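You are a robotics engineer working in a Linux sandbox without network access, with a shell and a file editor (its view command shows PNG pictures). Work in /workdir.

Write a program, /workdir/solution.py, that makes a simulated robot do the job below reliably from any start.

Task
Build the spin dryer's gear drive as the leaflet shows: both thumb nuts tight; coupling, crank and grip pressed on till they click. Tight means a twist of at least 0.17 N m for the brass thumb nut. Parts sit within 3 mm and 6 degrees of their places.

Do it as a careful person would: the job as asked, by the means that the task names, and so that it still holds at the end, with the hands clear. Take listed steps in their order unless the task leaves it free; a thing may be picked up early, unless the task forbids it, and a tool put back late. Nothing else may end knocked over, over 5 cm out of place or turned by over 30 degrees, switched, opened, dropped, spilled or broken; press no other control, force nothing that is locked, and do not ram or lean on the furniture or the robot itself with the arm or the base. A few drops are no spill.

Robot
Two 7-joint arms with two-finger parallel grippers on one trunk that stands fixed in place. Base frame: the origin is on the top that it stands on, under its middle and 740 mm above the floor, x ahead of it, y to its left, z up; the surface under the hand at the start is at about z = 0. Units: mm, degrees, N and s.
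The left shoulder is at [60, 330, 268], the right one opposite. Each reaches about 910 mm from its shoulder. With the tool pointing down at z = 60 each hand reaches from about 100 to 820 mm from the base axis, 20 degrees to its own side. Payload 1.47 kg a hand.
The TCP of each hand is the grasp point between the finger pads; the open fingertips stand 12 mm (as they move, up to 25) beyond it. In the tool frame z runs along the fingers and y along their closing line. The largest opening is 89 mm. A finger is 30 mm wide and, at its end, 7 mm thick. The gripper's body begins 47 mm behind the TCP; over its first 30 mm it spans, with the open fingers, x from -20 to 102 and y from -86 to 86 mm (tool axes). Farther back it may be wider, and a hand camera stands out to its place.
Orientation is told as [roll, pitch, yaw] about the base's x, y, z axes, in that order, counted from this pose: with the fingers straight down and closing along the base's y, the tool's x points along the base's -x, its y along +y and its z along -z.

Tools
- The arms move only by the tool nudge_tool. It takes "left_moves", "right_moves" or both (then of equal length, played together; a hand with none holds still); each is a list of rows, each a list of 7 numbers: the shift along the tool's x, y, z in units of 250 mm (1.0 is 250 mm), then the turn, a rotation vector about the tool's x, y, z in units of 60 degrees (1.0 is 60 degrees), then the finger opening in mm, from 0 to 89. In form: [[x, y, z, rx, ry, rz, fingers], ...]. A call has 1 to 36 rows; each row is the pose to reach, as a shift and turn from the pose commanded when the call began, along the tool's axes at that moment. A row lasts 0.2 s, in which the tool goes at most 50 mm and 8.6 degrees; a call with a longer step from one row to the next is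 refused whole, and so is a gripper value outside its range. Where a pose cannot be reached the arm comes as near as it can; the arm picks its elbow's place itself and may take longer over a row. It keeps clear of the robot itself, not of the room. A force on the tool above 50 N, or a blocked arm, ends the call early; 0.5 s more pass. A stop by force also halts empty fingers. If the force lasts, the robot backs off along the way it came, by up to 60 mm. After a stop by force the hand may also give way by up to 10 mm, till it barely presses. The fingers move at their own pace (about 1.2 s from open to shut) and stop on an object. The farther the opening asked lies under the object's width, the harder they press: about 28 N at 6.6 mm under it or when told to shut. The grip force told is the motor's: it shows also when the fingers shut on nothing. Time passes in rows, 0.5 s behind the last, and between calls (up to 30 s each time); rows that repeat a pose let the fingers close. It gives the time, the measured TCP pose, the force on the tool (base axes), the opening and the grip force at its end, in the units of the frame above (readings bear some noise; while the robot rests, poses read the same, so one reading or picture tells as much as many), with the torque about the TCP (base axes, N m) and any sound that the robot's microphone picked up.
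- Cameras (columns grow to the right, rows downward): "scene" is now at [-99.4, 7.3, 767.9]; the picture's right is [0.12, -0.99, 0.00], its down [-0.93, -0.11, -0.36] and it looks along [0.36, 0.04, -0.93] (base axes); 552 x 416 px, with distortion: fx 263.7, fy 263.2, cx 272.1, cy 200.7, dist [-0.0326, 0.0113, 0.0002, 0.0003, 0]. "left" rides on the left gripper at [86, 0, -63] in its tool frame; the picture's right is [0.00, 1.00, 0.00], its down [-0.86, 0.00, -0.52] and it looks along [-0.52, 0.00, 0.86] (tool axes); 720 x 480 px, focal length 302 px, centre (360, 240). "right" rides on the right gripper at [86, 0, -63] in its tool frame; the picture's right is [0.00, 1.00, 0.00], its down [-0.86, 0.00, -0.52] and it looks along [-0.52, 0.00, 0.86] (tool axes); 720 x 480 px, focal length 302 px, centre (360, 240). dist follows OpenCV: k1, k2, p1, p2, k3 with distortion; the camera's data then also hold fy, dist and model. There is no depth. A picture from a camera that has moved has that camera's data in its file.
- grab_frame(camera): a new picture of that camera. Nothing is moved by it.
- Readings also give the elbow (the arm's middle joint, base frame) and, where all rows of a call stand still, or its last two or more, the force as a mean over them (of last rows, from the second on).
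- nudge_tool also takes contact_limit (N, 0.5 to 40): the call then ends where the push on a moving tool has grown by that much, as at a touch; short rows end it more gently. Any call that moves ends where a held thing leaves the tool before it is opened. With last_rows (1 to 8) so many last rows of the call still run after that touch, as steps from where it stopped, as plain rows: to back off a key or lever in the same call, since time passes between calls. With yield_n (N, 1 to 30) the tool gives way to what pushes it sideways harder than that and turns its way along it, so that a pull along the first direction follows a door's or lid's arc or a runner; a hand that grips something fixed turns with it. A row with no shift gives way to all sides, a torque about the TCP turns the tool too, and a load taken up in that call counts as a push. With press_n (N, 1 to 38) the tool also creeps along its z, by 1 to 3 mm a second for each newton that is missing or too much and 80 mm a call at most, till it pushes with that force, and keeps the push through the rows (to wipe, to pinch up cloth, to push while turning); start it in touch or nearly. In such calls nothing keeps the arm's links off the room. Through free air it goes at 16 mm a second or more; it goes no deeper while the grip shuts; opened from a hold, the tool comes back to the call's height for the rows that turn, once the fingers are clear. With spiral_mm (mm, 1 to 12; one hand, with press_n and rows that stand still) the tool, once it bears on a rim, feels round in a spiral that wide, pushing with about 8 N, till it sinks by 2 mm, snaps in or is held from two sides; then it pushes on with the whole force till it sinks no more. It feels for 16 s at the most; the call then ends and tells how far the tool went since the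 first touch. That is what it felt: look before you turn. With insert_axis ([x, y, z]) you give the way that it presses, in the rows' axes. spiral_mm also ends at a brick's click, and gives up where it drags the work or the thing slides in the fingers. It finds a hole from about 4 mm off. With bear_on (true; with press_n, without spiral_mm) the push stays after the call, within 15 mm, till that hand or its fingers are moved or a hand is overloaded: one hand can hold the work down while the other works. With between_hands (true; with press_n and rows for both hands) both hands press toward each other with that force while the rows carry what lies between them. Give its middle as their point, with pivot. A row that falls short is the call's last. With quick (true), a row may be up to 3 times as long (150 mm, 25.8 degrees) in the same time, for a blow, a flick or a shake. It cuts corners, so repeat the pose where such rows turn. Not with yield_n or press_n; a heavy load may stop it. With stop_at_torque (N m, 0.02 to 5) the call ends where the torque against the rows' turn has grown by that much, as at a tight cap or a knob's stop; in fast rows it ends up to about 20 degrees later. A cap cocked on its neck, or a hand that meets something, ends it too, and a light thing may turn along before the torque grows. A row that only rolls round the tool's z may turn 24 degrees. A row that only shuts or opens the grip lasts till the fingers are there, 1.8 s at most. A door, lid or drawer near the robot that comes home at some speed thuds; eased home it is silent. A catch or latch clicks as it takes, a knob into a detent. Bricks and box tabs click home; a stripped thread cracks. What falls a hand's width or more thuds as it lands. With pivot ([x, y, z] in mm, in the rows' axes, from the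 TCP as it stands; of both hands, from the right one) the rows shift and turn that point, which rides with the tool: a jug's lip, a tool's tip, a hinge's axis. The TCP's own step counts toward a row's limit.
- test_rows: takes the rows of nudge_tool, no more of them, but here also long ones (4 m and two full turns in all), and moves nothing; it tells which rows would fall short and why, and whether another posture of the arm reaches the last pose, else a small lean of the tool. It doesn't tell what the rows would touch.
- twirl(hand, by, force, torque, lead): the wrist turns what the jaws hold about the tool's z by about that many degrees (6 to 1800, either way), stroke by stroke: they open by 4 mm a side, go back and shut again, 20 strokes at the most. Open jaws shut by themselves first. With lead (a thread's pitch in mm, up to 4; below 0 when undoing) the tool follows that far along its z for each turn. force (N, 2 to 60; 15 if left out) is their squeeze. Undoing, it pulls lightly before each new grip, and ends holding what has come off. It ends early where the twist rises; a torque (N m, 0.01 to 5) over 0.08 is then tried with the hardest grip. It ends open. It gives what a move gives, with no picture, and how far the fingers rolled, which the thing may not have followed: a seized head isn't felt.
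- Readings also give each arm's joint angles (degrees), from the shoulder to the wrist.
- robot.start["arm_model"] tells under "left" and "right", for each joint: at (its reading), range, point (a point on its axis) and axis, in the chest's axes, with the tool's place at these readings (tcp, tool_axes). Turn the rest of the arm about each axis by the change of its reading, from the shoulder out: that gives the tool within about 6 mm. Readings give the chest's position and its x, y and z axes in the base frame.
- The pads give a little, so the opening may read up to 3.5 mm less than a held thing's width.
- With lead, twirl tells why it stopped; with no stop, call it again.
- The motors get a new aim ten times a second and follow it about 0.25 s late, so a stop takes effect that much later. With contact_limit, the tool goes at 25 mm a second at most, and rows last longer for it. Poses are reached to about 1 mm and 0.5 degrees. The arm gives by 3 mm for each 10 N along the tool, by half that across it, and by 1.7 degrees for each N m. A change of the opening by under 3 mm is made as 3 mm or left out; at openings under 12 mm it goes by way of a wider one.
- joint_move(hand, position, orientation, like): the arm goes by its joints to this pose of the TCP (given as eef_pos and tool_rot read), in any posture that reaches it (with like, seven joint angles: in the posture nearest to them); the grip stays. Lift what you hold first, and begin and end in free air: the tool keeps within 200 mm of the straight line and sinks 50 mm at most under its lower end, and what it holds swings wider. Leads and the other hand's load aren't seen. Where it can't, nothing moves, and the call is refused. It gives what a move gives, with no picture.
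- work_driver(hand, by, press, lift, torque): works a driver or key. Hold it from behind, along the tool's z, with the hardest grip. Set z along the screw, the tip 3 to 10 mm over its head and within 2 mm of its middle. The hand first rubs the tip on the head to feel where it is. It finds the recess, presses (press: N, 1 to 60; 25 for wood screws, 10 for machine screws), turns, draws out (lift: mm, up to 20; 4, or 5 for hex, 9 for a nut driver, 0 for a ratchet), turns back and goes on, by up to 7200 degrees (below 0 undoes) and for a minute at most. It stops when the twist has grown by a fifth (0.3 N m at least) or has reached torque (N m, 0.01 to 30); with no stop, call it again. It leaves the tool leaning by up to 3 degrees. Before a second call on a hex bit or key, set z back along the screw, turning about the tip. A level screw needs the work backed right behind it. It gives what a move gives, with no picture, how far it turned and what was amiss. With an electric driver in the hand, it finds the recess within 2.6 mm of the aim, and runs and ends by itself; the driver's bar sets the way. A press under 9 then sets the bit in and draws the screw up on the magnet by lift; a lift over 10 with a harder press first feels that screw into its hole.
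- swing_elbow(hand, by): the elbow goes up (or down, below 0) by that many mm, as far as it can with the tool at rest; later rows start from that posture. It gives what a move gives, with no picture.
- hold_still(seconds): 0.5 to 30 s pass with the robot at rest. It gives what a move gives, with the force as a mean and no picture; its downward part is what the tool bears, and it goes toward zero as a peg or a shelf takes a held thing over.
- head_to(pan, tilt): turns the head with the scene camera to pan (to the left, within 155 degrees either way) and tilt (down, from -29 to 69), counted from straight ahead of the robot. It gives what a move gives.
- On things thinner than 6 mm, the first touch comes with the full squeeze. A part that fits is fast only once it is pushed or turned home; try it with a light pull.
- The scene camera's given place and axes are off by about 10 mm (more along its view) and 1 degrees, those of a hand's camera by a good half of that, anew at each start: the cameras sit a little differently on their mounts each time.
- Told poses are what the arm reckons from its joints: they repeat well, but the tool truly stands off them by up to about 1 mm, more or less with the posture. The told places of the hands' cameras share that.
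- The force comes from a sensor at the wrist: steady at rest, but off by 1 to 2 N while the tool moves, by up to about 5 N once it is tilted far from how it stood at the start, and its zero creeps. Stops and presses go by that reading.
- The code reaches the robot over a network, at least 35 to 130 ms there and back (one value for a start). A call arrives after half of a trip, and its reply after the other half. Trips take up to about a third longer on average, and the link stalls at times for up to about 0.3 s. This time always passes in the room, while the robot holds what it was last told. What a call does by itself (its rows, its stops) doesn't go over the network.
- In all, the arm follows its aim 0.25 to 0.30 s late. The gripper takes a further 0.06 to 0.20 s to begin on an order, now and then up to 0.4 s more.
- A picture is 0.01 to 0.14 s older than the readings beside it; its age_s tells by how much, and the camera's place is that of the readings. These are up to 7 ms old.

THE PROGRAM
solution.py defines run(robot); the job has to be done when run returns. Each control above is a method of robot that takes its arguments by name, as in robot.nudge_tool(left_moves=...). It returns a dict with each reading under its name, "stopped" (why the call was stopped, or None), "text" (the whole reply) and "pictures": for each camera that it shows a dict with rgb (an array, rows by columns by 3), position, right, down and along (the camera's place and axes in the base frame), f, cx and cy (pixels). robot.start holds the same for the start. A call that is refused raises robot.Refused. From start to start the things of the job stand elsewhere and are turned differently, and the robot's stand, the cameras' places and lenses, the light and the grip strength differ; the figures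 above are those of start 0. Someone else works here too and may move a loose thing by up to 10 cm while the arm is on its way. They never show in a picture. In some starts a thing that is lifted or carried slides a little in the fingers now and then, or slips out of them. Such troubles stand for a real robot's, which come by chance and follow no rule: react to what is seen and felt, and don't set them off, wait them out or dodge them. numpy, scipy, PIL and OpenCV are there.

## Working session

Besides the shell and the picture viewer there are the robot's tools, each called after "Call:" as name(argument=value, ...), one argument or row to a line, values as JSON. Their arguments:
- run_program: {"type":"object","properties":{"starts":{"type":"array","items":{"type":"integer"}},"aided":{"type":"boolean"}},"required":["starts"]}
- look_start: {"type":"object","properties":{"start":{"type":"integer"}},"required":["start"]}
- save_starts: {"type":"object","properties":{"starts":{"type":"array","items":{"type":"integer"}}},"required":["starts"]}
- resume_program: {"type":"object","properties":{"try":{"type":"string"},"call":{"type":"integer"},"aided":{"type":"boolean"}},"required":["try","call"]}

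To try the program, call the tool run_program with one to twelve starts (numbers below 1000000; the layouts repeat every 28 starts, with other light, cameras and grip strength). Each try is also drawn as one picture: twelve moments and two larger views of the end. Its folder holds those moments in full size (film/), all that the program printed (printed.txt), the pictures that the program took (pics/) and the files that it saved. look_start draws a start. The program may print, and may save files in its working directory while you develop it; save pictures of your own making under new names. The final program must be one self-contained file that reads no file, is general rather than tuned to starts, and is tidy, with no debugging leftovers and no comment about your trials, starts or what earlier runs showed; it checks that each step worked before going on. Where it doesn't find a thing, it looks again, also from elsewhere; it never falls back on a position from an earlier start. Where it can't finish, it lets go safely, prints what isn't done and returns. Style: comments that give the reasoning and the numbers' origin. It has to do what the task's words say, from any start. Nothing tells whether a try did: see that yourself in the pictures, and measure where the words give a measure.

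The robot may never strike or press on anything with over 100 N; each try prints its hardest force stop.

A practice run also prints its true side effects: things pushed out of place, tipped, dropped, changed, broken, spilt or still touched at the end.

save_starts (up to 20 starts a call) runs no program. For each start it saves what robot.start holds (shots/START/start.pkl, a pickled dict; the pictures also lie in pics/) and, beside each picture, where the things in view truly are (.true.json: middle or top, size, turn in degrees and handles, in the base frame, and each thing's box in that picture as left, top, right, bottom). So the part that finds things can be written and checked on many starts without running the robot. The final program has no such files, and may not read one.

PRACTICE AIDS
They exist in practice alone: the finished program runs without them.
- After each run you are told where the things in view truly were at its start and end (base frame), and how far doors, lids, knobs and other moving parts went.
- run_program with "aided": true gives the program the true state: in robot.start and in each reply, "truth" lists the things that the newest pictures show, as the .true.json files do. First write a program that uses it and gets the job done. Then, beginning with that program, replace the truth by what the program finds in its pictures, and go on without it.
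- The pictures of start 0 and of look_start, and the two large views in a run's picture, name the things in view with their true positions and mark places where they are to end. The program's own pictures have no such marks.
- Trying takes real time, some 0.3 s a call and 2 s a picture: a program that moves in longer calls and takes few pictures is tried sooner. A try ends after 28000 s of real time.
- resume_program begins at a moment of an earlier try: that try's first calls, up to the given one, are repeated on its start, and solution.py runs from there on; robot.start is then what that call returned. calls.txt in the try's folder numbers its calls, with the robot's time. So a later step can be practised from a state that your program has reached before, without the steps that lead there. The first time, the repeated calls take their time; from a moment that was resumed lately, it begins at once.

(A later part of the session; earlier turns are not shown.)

```bash
cd /workdir && cat src/h_handling.py
```

```text
# ---------------------------------------------------------------------------------------------
# Taking parts up and setting them down
# ---------------------------------------------------------------------------------------------

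def rest_for(kind, G):
    """How a part held at G is let go: upright, or so that it tips upright, or else on its side with the hand on top."""
    back, lean = -G[:3, 2], 180 - tilt(G)
    if lean < 72:  # beyond that the wrist would meet the top
        return np.eye(4)
    if lean < 72 + kind.rights:
        T = turn(z=heading(back)) @ turn(y=-min(lean - 55, kind.rights)) @ turn(z=-heading(back))
        return shift(z=-carry(T, kind.body.points)[:, 2].min()) @ T
    sides = [T for T in kind.rests if 10 < tilt(T) < 170]
    if kind.round:
        return sides[0] @ turn(z=90 - heading(back))
    return max(sides, key=lambda T: T[2, :3] @ back)


def finger_corners(width):
    """The middles of the fingers' corners, which are rounded by 4 mm."""
    return box((-12, 12), (-width / 2 - 7, width / 2 + 7), fingertip(width) - np.array([4, 50]))


def hovering(rest, G, width):
    """That pose, raised as far as the fingers at G need to stay off the top."""
    return shift(z=max(0, 5.5 - carry(rest @ G, finger_corners(width))[:, 2].min())) @ rest


def grasps(part, lay, width, low, top, at=0.0, leans=(0, -25, 25, -45, 45)):
    """For a hold on a part that lies so: its width, the tool poses in the part's frame, and their drawbacks."""
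    round, holds, drawbacks = part.kind.round or at == CRANK_ARM, [], []
    if tilt(lay) < 10:
        ways = itertools.product(range(0, 360, 15 if round else 180), leans)
    else:  # the fingers are to close about level
        sides = (0, 180) if abs(lay[2, 1]) < 0.75 else ()
        if round:
            sides = range(0, 360, 30) if tilt(lay) > 170 else heading(lay[2]) + np.array([0, 180])
        ways = [(side, heading((lay @ turn(z=side))[2, [2, 0]]) + lean)
                for side in sides for lean in range(-70, 71, 7)]
    tip, bulk = fingertip(width), hand_balls(width + 16)
    bulk = bulk[bulk[:, 3] > 15]
    slides = box(np.arange(-20, 21), [0], np.arange(-10, 30, 0.5) - tip)
    corners = slides[:, None] + finger_corners(width)
    axis = np.linspace([at, 0, low], [at, 0, top], 40)
    axis = axis[part.body.distance(axis + [0, width / 2 - 1.5, 0]) < 0]  # not the nut's neck
    # A part much shorter than a finger is wide can only be turned over if it is let go a little above the top.
    stubby = part.kind.round and top < 15 and tilt(lay) > 10
    for side, lean in ways:
        F = shift(at, 0, (low + top) / 2) @ turn(z=side) @ turn(y=lean) @ TOOL_DOWN
        rest = rest_for(part.kind, F)
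        # Slide the fingers in their plane till the pads cover the most of the hold's length.
        own, lying, resting = (carry(T @ F, corners)[..., 2].min(1) for T in (np.eye(4), lay, rest))
        drop = np.maximum(5.5 - resting, 0)
        free = (lying >= 5.5) & (drop <= 7 * stubby)
        if not stubby and (tilt(rest) < 10 or part.kind.pitch or at):  # keep off the gear or the crank's arm
            free &= own > low + 3.99
        x, _, z = np.moveaxis(carry(inv(F), axis) - slides[:, None], -1, 0)
        cover = ((abs(x) < 12) & (z < tip - 2) & (z > tip - 45)).mean(1) * free
        k = np.argmax(cover - 0.005 * abs(slides[:, 0]) - 0.03 * drop)
        off_top = all((carry(T @ F @ shift(*slides[k]), bulk[:, :3])[:, 2] > bulk[:, 3] + 3).all()
                      for T in (lay, shift(z=drop[k]) @ rest))
        # Beside the white gear, the spacer has to be held by the pads' edge.
        for aside in (0, -7, 7) if part.key == "spacer" and lean == 0 else (0,):
            if cover[k] > 0.2 and off_top:
                holds.append(F @ shift(*slides[k]) @ shift(aside))
                still_tilted = min(tilt(rest) / 5, 16) * (tilt(lay) < 170)
                drawbacks.append(6 * (1 - cover[k]) + min(abs(wrap(lean)), 60) / 30 + still_tilted + drop[k] / 3)
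    return width, np.reshape(holds, (-1, 4, 4)), np.array(drawbacks)


def endwise_grasps(part, lay):
    """The same with the fingers closing along a lying part's axis; they serve to lay it down elsewhere."""
    x, low, top = CRANK_WEB if part.key == "crank" else (0, 0, part.body.points[:, 2].max())
    width, holds = top - low, []
    for side, lean in itertools.product((-90, 90), (0, -25, 25)):
        G = shift(x, 0, (low + top) / 2) @ turn(z=heading(lay[2]) + lean) @ turn(y=-90) @ turn(z=side)
        to_top = (carry(lay @ G, finger_corners(width))[:, 2].min() - 5.5) / -(lay @ G)[2, 2]
        holds.append(G @ shift(z=min(to_top, 10 - fingertip(width))))
    return width, np.array(holds), np.array([18, 20, 20] * 2)


def all_grasps(part, cramped):
    """Every family of grasps for a part as it lies; where it is cramped, also with the pads' edges."""
    kind, families = part.kind, []
    spare = kind.spare_holds if cramped or part.fallen or part.key == "crank" else ()
    floor = carry(part.pose, part.body.points)[:, 2].min()  # a fallen part may lie on something flat
    for lay in [part.pose] + [shift(z=-floor) @ part.pose] * bool(part.fallen and floor > 3):
        families += [grasps(part, lay, *hold) for hold in (kind.hold, *spare)]
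        if cramped and tilt(lay) < 10:
            families.append(grasps(part, lay, *kind.hold, leans=(-12, 12, -35, 35, -55, 55)))
        if abs(tilt(lay) - 90) < 45 and not kind.pitch % 120:
            families.append(endwise_grasps(part, lay))
    return [(width, holds @ shift(aside), drawbacks + abs(aside) / 2)
            for width, holds, drawbacks in families if len(holds) for aside in ((0, -7, 7) if cramped else (0,))]


def touch_points(part, way):
    """Points on top of a part: over its middle, and 10 mm along that way if it is as high there."""
    middles = np.array([(lump.min(0) + lump.max(0)) / 2 for lump in part.body.lumps])
    middle = carry(part.pose, middles[norm(middles - part.body.middle, axis=1).argmin()])
    plumbs = [middle + offset + box([0], [0], np.arange(60)) for offset in (0, 10 * way / norm(way))]
    tops = [top for plumb in plumbs for top in plumb[part.body.distance(carry(inv(part.pose), plumb)) < 0][-1:]]
    return [top for top in tops if top[2] >= tops[0][2] - 1]


def touches(point):
    """Tool poses in which the shut fingertips touch a point from above; a leaning hand does so with its lower edge."""
    poses, tips = [], box((-12, 12), (-3.5, 3.5), [fingertip(0) - 4])
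    for a, lean, roll in itertools.product(range(0, 360, 20), (0, 20, 35, 50), (0, 90, 180, 270)):
        T = turn(z=a) @ turn(y=lean) @ turn(z=roll) @ TOOL_DOWN
        corners = carry(T, tips)
        poses.append(shift(*point + [0, 0, 4] - corners[corners[:, 2] < corners[:, 2].min() + 1].mean(0)) @ T)
    return poses


def mouth_agrees(view, T):
    """1 if the grip's end that faces the camera bears its pose out, -1 if not: only its foot has a dark hole."""
    eye, length = carry(inv(T), view.eye), KINDS["grip"].body.points[:, 2].max()
    end = np.clip(eye[2], 0, length)
    if abs(eye[2] - end) < 0.2 * norm(eye):  # neither end faces it
        return 0
    hole, face = (view.colours(view.project(carry(T, [ring(r, end + z) for z in range(-3, 4)]))).mean(2) for r in (2, 6.5))
    # The hole is under a quarter as bright as the face round it.
    return 1 if (np.median(hole, 1) < np.percentile(face, 25, axis=1) / 2).any() == (end == 0) else -1


def true_spin(view, kind, T, others):
    """Turn a toothed part about its axis till its teeth fit the picture."""
    fits = [view.fit(kind.body, T @ turn(z=a), [1, 1, 0, 0, 0, 4], others=others, reach=3)
            for a in np.arange(0, kind.pitch - 1, min(kind.pitch / 3, 12))]
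    return max(fits, key=lambda U: view.match(kind.body, U, others))


def true_length(view, T, others):
    """Slide the bridge along its length, either way round, till its holes fit the picture."""
    U = max((T @ shift(x) @ turn(z=a) for x in range(-100, 101) for a in (0, 180)), key=lambda U: view.support(HOLES, U, others))
    return view.fit(KINDS["bridge"].body, U, [2, 1, 0, 0, 0, 1], others=others, reach=4)


class Handler(Lookout):
    THERE = 0.33  # the least share of its edges by which a part is known again from close by

    def come_over(self, arm, goal):
        self.travel(arm, goal, self.RISE)
        arm.clear_z = arm.pose[2, 3]

    def leave(self, arm):
        """Rise from the work; an empty hand lets go of whatever it is shut on."""
        if arm.clear_z is not None:
            if not arm.load and arm.asked == 0:
                arm.set_fingers(arm.opening + 8)
            arm.line(above(arm.pose, max(arm.clear_z - arm.pose[2, 3], 0)), mm=15)
            arm.clear_z = None
        self.feel_load(arm)

    def feel_load(self, arm):
        if arm.load and arm.opening < 3:
            part, arm.load = arm.load[0], None
            part.lose(arm.pose[:3, 3], fallen=True)
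            raise Trouble(f"the {part.kind.name} slipped out of the fingers")

    def doubt(self, part):
        """Have a part looked for anew; after several false sightings the search goes on instead of starting over."""
        circled = part.circled if len(part.trail) > 2 else []
        self.mirages.append((part.key, part.pose[:3, 3]))
        part.lose(part.pose[:3, 3])
        part.circled = circled

    def find_again(self, view, part, first):
        """Measure a part anew, at first from above and then from between the fingers; if it isn't there, it is lost."""
        others, middle = self.things([part]), shift(*carry(part.pose, part.body.middle))
        guesses, fits = [part.pose], []
        if first and part.kind.two_ended and (part.fallen or part.key == "grip"):
            guesses.append(part.body.flipped(part.pose, 1))
        # A sighting from afar can be off by a centimetre, and long sides fit anywhere along their length.
        offsets = [(0, 0, 0), *ring(9, 0, n=8)] if first and part.key != "bridge" else [(0, 0, 0)]
        for (flipped, guess), offset in itertools.product(enumerate(guesses), offsets):
            T = view.fit(part.body, shift(*offset) @ guess, [3, 3, 0, 0, 0, 4], middle, others, reach=10 if first else 6)
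            mouth = mouth_agrees(view, T) if part.key == "grip" else 0
            fits.append((view.support(part.body, T, others) * (1 + 0.6 * mouth - 0.04 * flipped), T))
        T = max(fits, key=lambda one: one[0])[1]
        if part.kind.pitch and tilt(T) < 10:
            T = true_spin(view, part.kind, T, others)
        if part.key == "bridge" and first:
            T = true_length(view, T, others)
        # Between the fingers it lies in their shadow. The bridge's straight sides would fit anywhere along it.
        marks = HOLES if part.key == "bridge" else part.body
        if view.match(marks, T, others) < self.THERE * (1 if first and marks is not HOLES else 0.65):
            self.doubt(part)
            raise Trouble(f"the {part.kind.name} is not where it was")
        self.settle(part, T)

    def reach_for(self, arm, part, goal, opening, looks=2):
        """Bring the hand to goal by a part, corrected by a look from above and one from there."""
        arm.set_fingers(opening)
        self.come_over(arm, goal)
        for k in range(looks):
            before = part.pose
            self.find_again(arm.look(), part, first=k == 0)
            spins_freely = part.kind.round and before[2, 2] * part.pose[2, 2] > 0.96
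            change = (framed(before, part.pose) if spins_freely else part.pose) @ inv(before)
            if norm(turn_of(change)) > 12 or norm((change @ goal - goal)[:2, 3]) > 15:
                raise Trouble(f"the {part.kind.name} lies otherwise than it seemed")
            goal = change @ goal
            arm.go(goal, mm=5, contact_limit=8)
        return goal

    def take(self, arm, part, G, width, opening):
        goal = self.reach_for(arm, part, part.pose @ G, opening)
        arm.set_fingers(0)
        if not -3.5 < arm.opening - width < 2:  # the pads give a little
            raise Blocked(f"the fingers missed the {part.kind.name}")
        # Shutting has pushed the part to the middle between the pads.
        T = arm.pose @ shift(y=-(inv(arm.pose) @ goal)[1, 3]) @ inv(arm.pose) @ part.pose
        view = arm.look()
        T = view.fit(part.body, T, [1, 1, 0, 0, 0, 2], shift(*arm.pose[:3, 3]), self.things([part]), reach=4)
        arm.load, part.lay, part.attempts, part.trail = (part, inv(view.tool) @ T), T, 0, []
        part.lose(T[:3, 3])
        arm.line(above(arm.pose, 12), mm=3, contact_limit=15)  # ten times the heaviest part's weight
        self.feel_load(arm)
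        if arm.stopped:
            arm.load, part.fallen = None, True
            raise Blocked(f"the {part.kind.name} is caught")
        self.leave(arm)

    def regard_load(self, arm, view):
        """Measure how the part sits in the fingers, for it may have slid or swung between the pads.

        One picture can't tell a shift along the line of sight, so only a shift by its weight is allowed.
        """
        part, held = arm.load
        pads = framed(turn(z=heading(view.tool[:, 1]) - 90), view.tool @ shift(z=15))

        def fitted(down, swing):
            guess = pads @ shift(z=-down) @ turn(y=swing) @ inv(pads) @ view.tool @ held
            T = view.fit(part.body, guess, [0, 0.2, 2, 0, 5 * bool(swing), 0], pads, reach=4)
            return view.match(part.body, T) - 0.08 * bool(down) - 0.08 * bool(swing), T

        T = max((fitted(down, swing) for down in (0, -6, -3, 3, 6, 9, 12) for swing in (0, -14, -7, -2, 2, 7, 14)),
                key=lambda one: one[0])[1]
        arm.load = part, inv(view.tool) @ T
        return T

    def spots(self, part, sides):
        """Poses on the top, free all round and in easy reach of these arms."""
        cells = self.room.cells[::6, ::6].reshape(-1, 3) + [0, 0, 8]
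        low = np.min([body.distance(carry(inv(T), cells)) for body, T in self.things([part])], axis=0)
        tall = np.min([self.room.distance(cells), 2 * self.room.inside(self.room.edges, cells)]
                      + [body.distance(cells) for body, _ in STAND], axis=0)
        here = part.last_place if part.pose is None else part.pose[:3, 3]
        way = sum(norm((cells - end)[:, :2], axis=1) for end in (here, self.base.pose[:3, 3]))
        worth = np.minimum(low - min(part.body.radius, 40), 50) + np.minimum(tall, 140) / 2 - way / 25
        for at in part.stations[1:]:  # if it has been moved in vain, other places get their turn
            worth -= 25 * (norm(cells - at, axis=1) < 70)
        for side in sides:
            worth -= np.maximum(abs(norm((cells - SHOULDER[side])[:, :2], axis=1) - 470) - 150, 0)
            worth -= 100 * self.cut_off(side, swing_to(side, cells))
        poses = []
        for _ in range(4):
            best = cells[np.argmax(worth)]
            worth[norm(cells - best, axis=1) < 90] = -np.inf
            poses += [shift(*best[:2]) @ turn(z=a) @ shift(*-part.body.middle[:2]) for a in range(0, 360, 36)]
        return np.array([T for T in poses if gap(part.body, T, self.things([part])) > 10] or poses)

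    def next_holds(self, part, rest, side):
        """A width and a few tool poses by which a part that rests so would best be taken next."""
        if tilt(rest) < 10:
            width, holds, _ = grasps(part, rest, *part.kind.hold, leans=[0])
        else:
            families = [grasps(part, rest, *hold) for hold in (part.kind.hold, *part.kind.spare_holds)]
            width, holds, drawbacks = min(families, key=lambda family: family[2].min(initial=99))
            holds = holds[drawbacks < drawbacks.min() + 5]
        return width, holds[::max(1, len(holds) // 5)]

    def set_down(self, arm, fit_side):
        """Set the load down where the arm of fit_side can take it better."""
        part, held = arm.load
        rest, spots = rest_for(part.kind, inv(held)), self.spots(part, {arm.side, fit_side})
        places, lay = spots @ rest, rest if tilt(rest) > 60 else np.eye(4)
        width, holds = self.next_holds(part, lay, fit_side)
        onward = self.rate(fit_side, [T @ lay @ G for T in spots for G in holds], width + 16).reshape(len(spots), -1).max(1)
        worth = self.rate(arm.side, [hovering(T, inv(held), arm.opening) @ inv(held) for T in places], arm.opening + 16)
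        if worth.max() <= 0:
            raise Trouble(f"there is no place for the {part.kind.name}")
        merit = np.minimum(worth, onward.clip(0, 16)) + worth / 10 - norm((places - self.base.pose)[:, :2, 3], axis=1) / 150
        self.put(arm, places[np.argmax(np.where(worth > 0, merit, -np.inf))])

    def put(self, arm, place):
        """Lower the load till it touches. If it then tips, or sat otherwise than thought, it has to be looked for."""
        part = arm.load[0]

        def goal(up=0):
            return shift(z=up) @ hovering(place, inv(arm.load[1]), arm.opening) @ inv(arm.load[1])

        self.come_over(arm, goal())
        for up, speed, force in (20, 5, 6), (6, 4, 6), (-8, 1.5, 3):
            arm.line(goal(up), mm=speed, degrees=4, contact_limit=force)
            self.feel_load(arm)
            if arm.stopped:
                break
            if up == 20:
                self.regard_load(arm, arm.look())
        part.pose, part.trail, part.stations = place, [], part.stations + [place[:3, 3]]
        if abs((arm.pose - goal())[2, 3]) > 4 or 5 < tilt(place) < 60:
            part.lose(place[:3, 3], fallen=True)
        arm.load = None
        arm.set_fingers(arm.opening + 16)
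        self.leave(arm)

    def ways_out(self, part):
        """The three least crowded ways for a part to slide, each with its crowding."""
        bulk, things = carry(part.pose, part.body.filling(150)), self.things([part]) + STAND

        def crowding(way):
            gaps = np.min([body.distance(carry(inv(T), bulk + way)) for body, T in things], axis=0)
            return np.exp(-np.minimum(gaps, self.room.distance(bulk + way) - 20).clip(-10) / np.array([[3], [15]])).mean(1)

        ways = ring(35, 0, n=24)
        if part.kind.round and abs(tilt(part.pose) - 90) < 5:  # across its axis it would roll away
            ways = ways[abs(ways @ part.pose[:3, 2]) > 31]
        costs = [crowding(way)[1] + sum(crowding(way * share)[0] for share in (0.25, 0.5, 0.75, 1)) for way in ways]
        return [(ways[k], costs[k]) for k in np.argsort(costs)[:3]]

    def drag(self, part):
        """Slide a part that no hand can get round out into the open, under the shut fingertips."""
        ways = self.ways_out(part)
        for top in touch_points(part, ways[0][0]):
            goals = touches(top)
            choices = [(min(worth, 10) / cost * -T[2, 2], side, T, way) for way, cost in ways for side in self.arms
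                       for T, worth in zip(goals, np.minimum(*(self.rate(side, shift(*end) @ goals, 0, [part])
                                                               for end in (0 * way, way))))]
            merit, side, goal, way = max(choices, key=lambda choice: choice[0])
            if merit > 0:
                break
        else:
            self.shunned.clear()
            self.doubt(part)
            raise Trouble(f"no hand can get at the {part.kind.name}")
        arm = self.arms[side]
        self.reach_for(arm, part, above(goal, 14), 0, looks=1)
        arm.line(above(arm.pose, -20), mm=1.5, contact_limit=2)
        # The fingertips hold better on a part than the part does on the top, where it slides at a third of the push.
        arm.play([shift(*way * share) @ arm.pose for share in np.linspace(0, 1, 12)], press_n=3)
        part.lose(top + way, fallen=True)
        self.leave(arm)
```

```bash
cd /workdir && cat src/f_bench.py src/g_search.py
```

```text
# ---------------------------------------------------------------------------------------------
# The bench: what stands where, and safe ways for the arms between it
# ---------------------------------------------------------------------------------------------

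class Part:
    def __init__(self, key):
        self.key, self.kind, self.body = key, KINDS[key], KINDS[key].body
        self.pose = None  # None while it is in a hand or not found
        self.trail = []  # where it was, or seemed to be, since it was last taken or set down
        self.stations = []  # where it has been set down
        self.circled = []  # the places that were looked at from all round since it was lost
        self.lay = None  # its pose when it was last taken
        self.fallen = False  # whether it may have come to rest in an unusual way
        self.placed = False  # whether it is on its pin
        self.done = False
        self.attempts = 0  # at mounting it, since it was last taken
        self.votes = 0j  # how its mark is turned on the base: one pitch is a full turn of this number

    @property
    def last_place(self):
        return self.trail[-1] if self.trail else None

    def lose(self, place, fallen=False):
        self.trail.append(np.array(place))
        self.pose, self.placed, self.circled, self.fallen = None, False, [], self.fallen or fallen


def above(T, by):
    """Backed off from a tool pose, half way between straight up and back along the fingers."""
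    way = np.array([0, 0, 1]) - T[:3, 2]
    return shift(*by * way / norm(way)) @ T


def distance(a, b):
    """Between postures, in degrees of the shoulder's swing; the wrist's joints move less bulk."""
    return norm((a - b) * [1, 1, 1, 0.7, 0.4, 0.4, 0.25], axis=-1)


def sweep(corners):
    """Postures every 2 degrees along a way by the joints."""
    return np.vstack([np.linspace(a, b, int(distance(a, b) / 2) + 2) for a, b in zip(corners, corners[1:])])


def road_map(side):
    """A lattice of postures with the fingers down, and the links between neighbours."""
    reaches, heights = (190, 250, 330, 430, 540, 640), (150, 210, 280, 350, 420)
    ahead, reached = postures(side, [shift(*SHOULDER[side][:2]) @ shift(reach, 0, z) @ turn(x=180)
                                     for reach in reaches for z in heights])
    bearings, rolls = range(-168, 169, 12), range(-150, 151, 60)
    nodes = np.array([[bearing, q[1], 0, q[3], 0, q[5], roll] for bearing in bearings for roll in rolls for q in ahead])
    index = np.arange(len(nodes)).reshape(len(bearings), len(rolls), len(reaches), len(heights))
    links = np.vstack([np.c_[np.delete(index, 0, k).ravel(), np.delete(index, -1, k).ravel()] for k in range(4)])
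    return nodes, links[reached[links % len(ahead)].all(1)]


ROADS = {side: road_map(side) for side in SHOULDER}
BUMP = Body(cores=[drum(80, -80, 80, n=12)])  # stands for whatever unseen thing a hand has met


class Bench:
    ROOMY = 25.0  # mm of air that make a way through the room safe; more earns nothing
    RISE = 80.0  # from this far above, the hand comes down to its work in a straight line

    def __init__(self, robot):
        self.robot = robot
        self.arms = {side: Arm(robot, side) for side in SHOULDER}
        self.room = Room()
        self.base = Part("base")
        self.base_fits = []  # its poses as measured so far
        self.parts = [Part(key) for key in ORDER]
        self.rest = []  # (body, pose) of the bridge's rest, once seen
        self.bumps = []  # (body, pose) of what was met on the way
        self.planned = []  # (body, pose) of parts that are taken to be mounted already, for thinking ahead
        self.sectors = {side: (-180, 180) for side in SHOULDER}  # within which each shoulder swings freely
        self.errand = None  # the (side, tool pose) last set out for
        self.shunned = []  # those that proved hard to get to

    def other(self, arm):
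        return self.arms["left" if arm.side == "right" else "right"]

    def loaded_arm(self):
        return next((arm for arm in self.arms.values() if arm.load), None)

    def things(self, but=()):
        found = [(p.body, p.pose) for p in [self.base] + self.parts if p.pose is not None and p not in but]
        return found + self.rest + self.planned

    def hand(self, arm):
        """The balls of a hand as it is now, with its load."""
        balls = hand_balls(max(arm.opening, 12))
        if arm.load:
            part, held = arm.load
            corners = carry(held, np.vstack([v[::max(1, len(v) // 12)] for v in part.body.lumps]))
            balls = np.vstack([balls, np.c_[corners, np.full(len(corners), 2.0)]])
        return balls

    def air(self, side, Q, hand, but=(), close=False):
        """The air round each ball in each posture; the other arm's column counts, not its links.

        In close work things are known to a millimetre, so air round the fingers counts fourfold.
        """
        middles, radii = arm_balls(side, Q, hand)

        def gaps(things, middles=middles, radii=radii):
            flat = middles.reshape(-1, 3)
            least = np.min([body.distance(carry(inv(T), flat)) for body, T in things], axis=0)
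            return least.reshape(middles.shape[:2]) - radii

        air = middles[..., 2] - radii
        # At work the fingertips may all but touch the top; on the way, a part may have been put anywhere.
        air = np.where(radii > 15, 2, 50) * air if close else air - 40
        if self.things(but):
            air = np.minimum(air, gaps(self.things(but)) * (np.where(radii > 15, 2, 4) if close else 1))
        air = np.minimum(air, self.room.distance(middles) - radii)
        air[:, UPPER_ARM] = np.inf  # it stays above all but the leaflet, and far from that
        air = np.minimum(air, self.room.inside(self.room.walls, middles) - radii)
        air = np.minimum(air, gaps([thing for thing in STAND if thing[0] is not COLUMNS[side]] + self.bumps * (not close)))
        own = norm(middles[:, WRIST, None] - middles[:, None, UPPER_ARM], axis=-1) - radii[UPPER_ARM]
        air[:, WRIST] = np.min([air[:, WRIST], own.min(2) - radii[WRIST],
                                gaps([(COLUMNS[side], np.eye(4))], middles[:, WRIST], radii[WRIST])], axis=0)
        return air

    def find_sectors(self):
        """From the base, how far each arm can swing before the post or a wall leaves it little room."""
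        for side, (nodes, _) in ROADS.items():
            tight = np.setdiff1d(nodes[:, 0], nodes[self.air(side, nodes, hand_balls(50)).min(1) > 18, 0])
            ahead = swing_to(side, self.base.pose[:3, 3])
            self.sectors[side] = tight[tight < ahead - 12].max(initial=-180), tight[tight > ahead + 12].min(initial=180)

    def cut_off(self, side, swings):
        return (swings < self.sectors[side][0]) | (swings > self.sectors[side][1])

    def between(self, side, Q, hand, Q_other, hand_other):
        """The air from each ball of one arm, in each posture, to the other arm in any of its postures."""
        a, ra = arm_balls(side, Q, hand)
        b, rb = arm_balls("left" if side == "right" else "right", Q_other, hand_other)
        gaps = [KDTree(b[:, sized].reshape(-1, 3)).query(a, distance_upper_bound=300)[0] - rb[sized].max()
                for sized in (rb < 10, (rb >= 10) & (rb < 30), (rb >= 30) & (rb < 50), rb >= 50)]
        return np.min(gaps, axis=0) - ra

    def rate(self, side, goals, openings, but=()):
        """The worth of working at each tool pose: about the air there and on the way down, in mm."""
        hand = np.vstack([hand_balls(opening) for opening in np.atleast_1d(openings)])
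        Q, reached = postures(side, [above(T, up * self.RISE) for T in goals for up in (0, 0.25, 1)])
        air = np.full(len(Q), -999.0)
        if reached.any():
            air[reached] = self.air(side, Q[reached], hand, but, close=True).min(1)
            # The robot itself keeps its hand 23 mm off its columns.
            middles, radii = arm_balls(side, Q[reached], hand)
            for column in COLUMNS.values():
                gaps = column.distance(middles[:, WRIST].reshape(-1, 3)).reshape(len(middles), -1) - radii[WRIST]
                air[reached] = np.minimum(air[reached], 2 * (gaps.min(1) - 24))
        air = np.minimum(air.reshape(-1, 3).min(1), self.ROOMY)
        # Prefer joints far from their ends, an arm that isn't stretched and a wrist that is bent.
        ends = np.minimum(Q - LOWEST, HIGHEST - Q)[:, [3, 5, 6]] - [0, 0, 10]
        slack = np.c_[ends, Q[:, 3] - 55, np.abs(Q[:, 5]) - 20].min(1).reshape(-1, 3).min(1)
        ease = np.interp(slack, [-20, 0, 20], [0.1, 0.4, 1]) * np.where(self.cut_off(side, Q[::3, 0]), 0.3, 1)
        worth = np.where(air > 0, air * ease + slack / 100 + 0.3, air)
        for shunned_side, U in self.shunned:
            alike = [side == shunned_side and norm(T[:3, 3] - U[:3, 3]) < 30 and norm(turn_of(inv(U) @ T)) < 35
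                     for T in goals]
            worth = np.where(alike, 0.2 * worth - 1, worth)
        return worth

    def route(self, arm, goal=None, parking=None, round_other=True):
        """Postures that lead through free air to the posture goal.

        Or, given what it costs to stay at each posture of the road map, to one of them.
        """
        side, hand, other = arm.side, self.hand(arm), self.other(arm)
        nodes, links = ROADS[side]
        back, first, last = len(nodes) + np.arange(3)  # the way back may be the only one out of a corner
        nodes = np.vstack([nodes, arm.came_from, arm.joints, arm.joints if goal is None else goal])

        def air_round(Q):
            air = self.air(side, Q, hand)
            if round_other:
                air = np.minimum(air, self.between(side, Q, hand, other.joints, self.hand(other)))
            return air, arm_balls(side, Q, hand)[0]

        ends = list(zip(*air_round(nodes[first:])))

        def toll(Q):
            """The factor on a way's length. Its ends may be tight; away from them each ball is to get clear."""
            air, middles = air_round(Q)
            due = np.min([there - 2 + 0.1 * norm(middles - at, axis=2) for there, at in ends], axis=0)
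            lack = (np.minimum(due, self.ROOMY) - air).max(1).clip(0)
            return 1 + (lack / 4) ** 2 + 1e5 * (lack > 18)

        def cost(a, b):
            return toll(sweep(nodes[[a, b]])).max() * distance(nodes[a], nodes[b])

        if goal is not None and toll(sweep(nodes[first:])).max() < 1.5:
            return nodes[first:]
        tolls = np.r_[toll(nodes[:first]), 1, 1]
        near = [(end, k) for end in (back, first, last)[:2 if goal is None else 3]
                for k in np.argsort(distance(nodes[end], nodes[:back]) * tolls[:back])[:20]]
        links = np.vstack([links, near, (back, first)])
        costs = tolls[links].max(1) * distance(*nodes[links.T])
        known = np.zeros(len(links), bool)
        if goal is None:
            links = np.vstack([links, np.c_[np.full(back, last), np.arange(back)]])
            costs, known = np.r_[costs, parking + 1], np.r_[known, np.ones(back, bool)]
        number = {frozenset(link): k for k, link in enumerate(links.tolist())}
        while True:  # only the links of the best way are looked at closely
            graph = csr_matrix((costs + 1e-6, links.T), (len(nodes),) * 2)
            total, onward = dijkstra(graph, directed=False, indices=last, return_predecessors=True)
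            if total[first] > 2e4:
                raise Blocked(f"the {side} arm finds no free way")
            way = [first]
            while way[-1] != last:
                way.append(onward[way[-1]])
            used = [number[frozenset(link)] for link in zip(way, way[1:])]
            if known[used].all():
                break
            for k in [k for k in used if not known[k]]:
                costs[k], known[k] = cost(*links[k]), True
        way, run, short = way[:-1] if goal is None else way, np.cumsum(np.r_[0, costs[used]]), [0]
        while short[-1] < len(way) - 1:  # cut the corners that can be cut
            a = short[-1]
            short.append(next(b for b in range(len(way) - 1, a, -1)
                              if b == a + 1 or cost(way[a], way[b]) < run[b] - run[a] + 10))
        return nodes[[way[k] for k in short]]

    def make_room(self, arm, Q, enough=35):
        """Move the other arm out of the way of these postures of arm."""
        idle, Q = self.other(arm), np.vstack([arm.joints, Q])

        def apart(P, Q):
            return self.between(idle.side, P, self.hand(idle), Q, self.hand(arm)).min(1)

        if apart(idle.joints, Q) > enough:
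            return
        room = apart(ROADS[idle.side][0], Q[np.linspace(0, len(Q) - 1, 12).astype(int)])
        self.follow(idle, self.route(idle, parking=np.interp(room, [10, 15, 50, 150], [1e5, 3000, 60, 0])))
        if apart(idle.joints, Q) < 8:
            raise Blocked(f"the {idle.side} arm can't make room")

    def follow(self, arm, route):
        for goal in route[1:]:
            start = arm.joints
            if np.abs(goal - start).max() < 0.5:
                continue
            # joint_move takes only legs that keep near their straight line.
            legs = int(np.abs((goal - start) / [55, 40, 90, 60, 90, 70, 400]).max()) + 1
            for q in np.linspace(start, goal, legs + 1)[1:]:
                try:
                    arm.joint_move(q)
                except self.robot.Refused:
                    arm.trace(q)
                aim = frames(arm.side, q)[2][0]
                if "force" in (arm.stopped or ""):
                    ahead = (aim - arm.pose)[:3, 3]
                    self.bumps.append((BUMP, shift(*carry(arm.pose, (0, 0, -70)) + 150 * ahead / (norm(ahead) + 1))))
                if arm.stopped or arm.off(aim):
                    raise Blocked(f"the {arm.side} arm did not get there: {arm.stopped or 'out of reach'}")

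    def travel(self, arm, goal, up=0.0):
        """Go through free air to up above goal, with room made for going on down."""
        self.errand = arm.side, goal
        over, there = postures(arm.side, [above(goal, up), goal])[0]
        route = self.route(arm, over, round_other=False)
        try:
            self.make_room(arm, sweep([*route, there]))
        except Blocked:  # the other arm is cornered: it is enough if it clears the goal
            self.make_room(arm, sweep([over, there]), enough=15)
            route = self.route(arm, over)
        self.follow(arm, route)

# ---------------------------------------------------------------------------------------------
# Looking round
# ---------------------------------------------------------------------------------------------

class Lookout(Bench):
    SURE = 0.27  # the least score of a sighting that counts

    def __init__(self, robot):
        super().__init__(robot)
        balls = [arm_balls(side, arm.joints, self.hand(arm)) for side, arm in self.arms.items()]
        self.first_balls = np.vstack([b[0][0] for b in balls]), np.concatenate([b[1] for b in balls])
        self.surveyed = False
        self.unscouted = np.ones_like(self.room.height)  # falls for each cell that has been looked at for free room
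        self.range = 130  # how far from its last places a part is expected; it grows while searches fail
        self.mirages = []  # (key, place) of sightings that a close look did not bear out

    def robot_mask(self, view, arm=None):
        """The pixels that the robot takes up in a picture of that arm's camera, or the scene's."""
        mask = np.uint8(view.cover(view.hiding + STAND))
        for one in self.arms.values():
            middles, radii = arm_balls(one.side, one.joints, self.hand(one))
            depths = (middles[0] - view.eye) @ view.pose[:3, 2]
            for pixel, r, depth in list(zip(view.project(middles[0]), radii, depths))[:WRIST.start if one is arm else None]:
                if depth > 1.2 * r and np.abs(pixel).max() < 3000:
                    cv2.circle(mask, tuple(map(int, pixel)), int(1.1 * r * view.f[0] / depth), 1, -1)
        return mask > 0

    def study(self, arm, picture=None):
        """A hand camera's picture, with the top and the tints worked out."""
        view = arm.look(picture)
        view.blind = self.robot_mask(view, arm)
        self.room.find_top(view)
        view.tints = tints(view)
        return view

    def scan_scene(self, picture=None):
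        picture = picture or self.robot.grab_frame(camera="scene")["pictures"]["scene"]
        view = View(picture, told_pose(picture))
        view.blind = self.robot_mask(view)
        self.room.find_top(view)
        self.room.learn(view)
        self.chart()

    def chart(self):
        if not self.surveyed:  # later, slanting views would only blur the outline
            self.room.outline(self.first_balls)
        self.room.chart(self.things() + STAND)

    def spot(self, view, parts):
        """(score, key, pose) of what a picture shows of these parts, apart from the other things."""
        others = self.things(but=parts)
        if any(p.key == "bridge" for p in parts):
            others = [thing for thing in others if thing[0] is not REST]

        def where(point):
            return self.room.inside(self.room.edges, point) > -10 and norm(point - view.eye) < 680

        return [(score, key, T) for key, odds in {p.key: 0.9 if p.fallen else 0.75 for p in parts}.items()
                for score, T in sightings(view, key, view.blind, where, odds)
                if score > self.SURE and not overlaps(KINDS[key].body, T, others)]

    def assign(self, seen, parts):
        """Give each of these parts its best sighting at a place of its own; return those that have none."""
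        taken, left = [], list(parts)
        # The crank's hub by itself looks much like the spacer, so a larger thing counts for more.
        for _, key, T in sorted(seen, key=lambda one: -one[0] * KINDS[one[1]].body.radius ** 0.25):
            alike = [p for p in left if p.key == key]
            if alike and not overlaps(KINDS[key].body, T, taken):
                part = min(alike, key=lambda p: 0 if p.last_place is None else norm(p.last_place - T[:3, 3]))
                self.settle(part, T)
                taken.append((part.body, T))
                left.remove(part)
        return left

    def settle(self, part, T):
        either_way_up = part.key in ("spacer", "bridge")
        part.pose = part.body.flipped(T, 0) if either_way_up and tilt(T) > 100 else T
        if part.key == "bridge" and part.lay is None and T[2, 3] > 10:
            self.rest = [(REST, shift(z=-T[2, 3]) @ T)]

    def credit(self, key, T):
        """A sighting counts half where one has been wrong before."""
        return 0.5 if any(key == k and norm(T[:3, 3] - at) < 15 for k, at in self.mirages) else 1

    def viewpoints(self):
        """Cells on the top, and tool poses high over them with how well each would show each cell."""
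        cells = self.room.cells[::8, ::8].reshape(-1, 3)
        cells, points = cells[self.room.inside(self.room.edges, cells) > -100] + [0, 0, 10], []
        for side, arm in self.arms.items():
            poses = [shift(*SHOULDER[side][:2]) @ turn(z=a) @ shift(reach, 0, z) @ turn(z=yaw) @ TOOL_DOWN
                     for a in range(-180, 180, 20) for reach in (280, 400, 520, 640) for z in (240, 330)
                     for yaw in range(0, 360, 60)]
            poses = [T for T in poses if self.room.inside(self.room.edges, T[:3, 3]) > 30
                     and self.room.inside(self.room.walls, carry(T, [(0, 0, 0), arm.camera[:3, 3]])).min() > 130]
            for T, q, reached in zip(poses, *postures(side, poses)):
                if reached:
                    x, y, depth = carry(inv(T @ arm.camera), cells).T
                    # The picture spans 1.19 by 0.79 to each side; the fingers fill its lower middle.
                    shown = (abs(x) < 1.05 * depth) & (y > -0.68 * depth) & (y < np.where(abs(x) > 0.75 * depth, 0.6, 0.08) * depth)
                    points.append((arm, T, q, shown * np.clip((640 - norm([x, y, depth], axis=0)) / 200, 0, 1)))
        return cells, points

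    def search(self, views=()):
        """Look from one place after another till all missing parts are found."""
        held = [arm.load[0] for arm in self.arms.values() if arm.load]
        missing = [p for p in [self.base] + self.parts if p.pose is None and p not in held]
        cells, points = self.viewpoints()
        unseen, seen = np.ones(len(cells)), []
        for _ in range(16):
            for part in missing:
                part.pose = None
            for view in views:
                seen += [(score * self.credit(key, T), key, T) for score, key, T in self.spot(view, missing)]
                self.room.learn(view)
            left = self.assign([one for one in seen if one[0] > self.SURE], missing)
            self.chart()
            if not left:
                self.range = 130
                return
            # A moved or fallen part is near its last place; at first the parts lie round the middle.
            likely = sum(1 / (1 + (norm((cells - at)[:, :2], axis=1) / (self.range if p.trail else 450)) ** 3)
                         for p in left for at in p.trail or [self.room.middle])
            likely *= unseen * (self.room.inside(self.room.edges, cells) > 0)
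            arm, shown = self.go_to_look(points, cells, likely)
            unseen *= 1 - 0.9 * shown
            views = [self.study(arm)]
        self.range *= 3
        raise Trouble("not found: " + ", ".join(p.kind.name for p in left))

    def scout(self):
        """Look at what is still unseen round the parts and the shoulders, for the arms need room there."""
        cells, points = self.viewpoints()
        places = [T[:2, 3] for _, T in self.things()] + [at[:2] for at in SHOULDER.values()]
        near = np.interp(np.min([norm(cells[:, :2] - at, axis=1) for at in places], axis=0), [200, 400], [1, 0])
        for _ in range(4):
            likely = near * self.unscouted[self.room.index(cells)] * (self.room.distance(cells + [0, 0, 220]) < 0)
            if max(point[3] @ likely for point in points) < 8:
                return
            arm, shown = self.go_to_look(points, cells, likely)
            self.unscouted[self.room.index(cells)] *= 1 - 0.9 * shown
            self.room.learn(self.study(arm))
            self.chart()

    def take_post(self, arm, pose):
        """Go to a place to look from. Half open, the fingers hide the least."""
        self.travel(arm, pose)
        if abs(arm.opening - 50) > 10:
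            arm.set_fingers(50)

    def go_to_look(self, points, cells, likely):
        """Take a free hand to the viewpoint that shows the most of the likely cells."""
        choices = []
        for arm, T, q, shown in sorted(points, key=lambda point: -point[3] @ likely):
            if not arm.load and self.air(arm.side, q, self.hand(arm)).min() > 20:
                eye = (T @ arm.camera)[:3, 3]
                shown = shown * ~np.any([body.hides(eye, cells, 15) for body, _ in STAND], axis=0)
                choices.append((shown @ likely / (1 + np.abs(q - arm.joints)[:6].max() / 300), arm, T, shown))
                if len(choices) == 80:
                    break
        for _, arm, T, shown in sorted(choices, key=lambda choice: -choice[0]):
            try:
                self.take_post(arm, T)
                return arm, shown
            except Trouble:
                continue
        raise Trouble("no hand can get anywhere to look")

    def circle(self, place):
        """Pictures of a place from up to four sides."""
        poses = [shift(*place[:2], z) @ turn(z=yaw) @ shift(-back) @ TOOL_DOWN
                 for yaw in range(0, 360, 30) for z, back in ((170, 50), (240, 20))]
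        choices = [(arm, T, q) for side, arm in self.arms.items()
                   for T, q, worth in zip(poses, postures(side, poses)[0], self.rate(side, poses, 50)) if worth > 10]
        views = []
        while choices and len(views) < 4:
            choices.sort(key=lambda choice: distance(choice[2], choice[0].joints) + choice[1][2, 3])
            arm, T, _ = choices.pop(0)
            try:
                self.take_post(arm, T)
            except Trouble:
                continue
            views.append(self.study(arm))
            choices = [choice for choice in choices if choice[1][:3, 0] @ T[:3, 0] < 0.3]
            self.room.learn(views[-1])
        if len(views) < 2:
            raise Trouble("there is no room to look from several sides")
        self.chart()
        for view in views:  # the leaflet shows the parts' tints too
            view.blind |= self.room.distance(view.at_height(np.indices(view.size).T, 0)) < 0
        return views

    def survey(self):
        self.scan_scene(self.robot.start["pictures"]["scene"])
        views = [self.study(arm, self.robot.start["pictures"][side]) for side, arm in self.arms.items()]
        for view in views:
            self.room.learn(view)
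        self.chart()
        for arm in self.arms.values():
            arm.set_fingers(50)  # narrower fingers hide less, and need less room
        try:
            self.search(views)
        except Trouble:  # a missing part is looked for again when its turn comes
            if self.base.pose is None:
                self.search()
        self.scan_scene()
        self.scout()
        self.surveyed = True
        self.find_sectors()
        self.look_at_base()

    def look_at_base(self):
        """Measure the base from close by; only its pins tell its two ends apart."""
        poses = [shift(*self.base.pose[:2, 3], 150) @ turn(z=yaw) @ shift(x=20) @ TOOL_DOWN
                 for yaw in heading(self.base.pose[:, 0]) + np.array([60, 90, 120, 240, 270, 300])]
        choices = [(worth, side, T) for side, arm in self.arms.items()
                   for worth, T in zip(self.rate(side, poses, arm.opening), poses)]
        for _, side, T in sorted(choices, key=lambda choice: -choice[0])[:6]:
            try:
                self.travel(self.arms[side], T)
            except Trouble:
                continue
            view, others = self.arms[side].look(), self.things([self.base])
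            U = view.fit(BASE, self.base.pose, [5, 5, 0, 0, 0, 3], others=others, reach=15)
            ends = [view.fit(FITTINGS, U @ turn(z=a), [1, 1, 0, 0, 0, 1], others=others) for a in (0, 180)]
            pins = [view.match(PINS, U, others) for U in ends]
            if max(pins) > min(pins) + 0.1:
                self.base.pose = ends[np.argmax(pins)]
                return
        raise Trouble("the base can't be made out")


def overlaps(body, T, things):
    """Whether a body stands where one of these things is."""
    middles = carry(T, [v.mean(0) for v in body.lumps])
    return any(other.distance(carry(inv(U), middles)).min() < 3
               or body.distance(carry(inv(T) @ U, [v.mean(0) for v in other.lumps])).min() < 3 for other, U in things)
```

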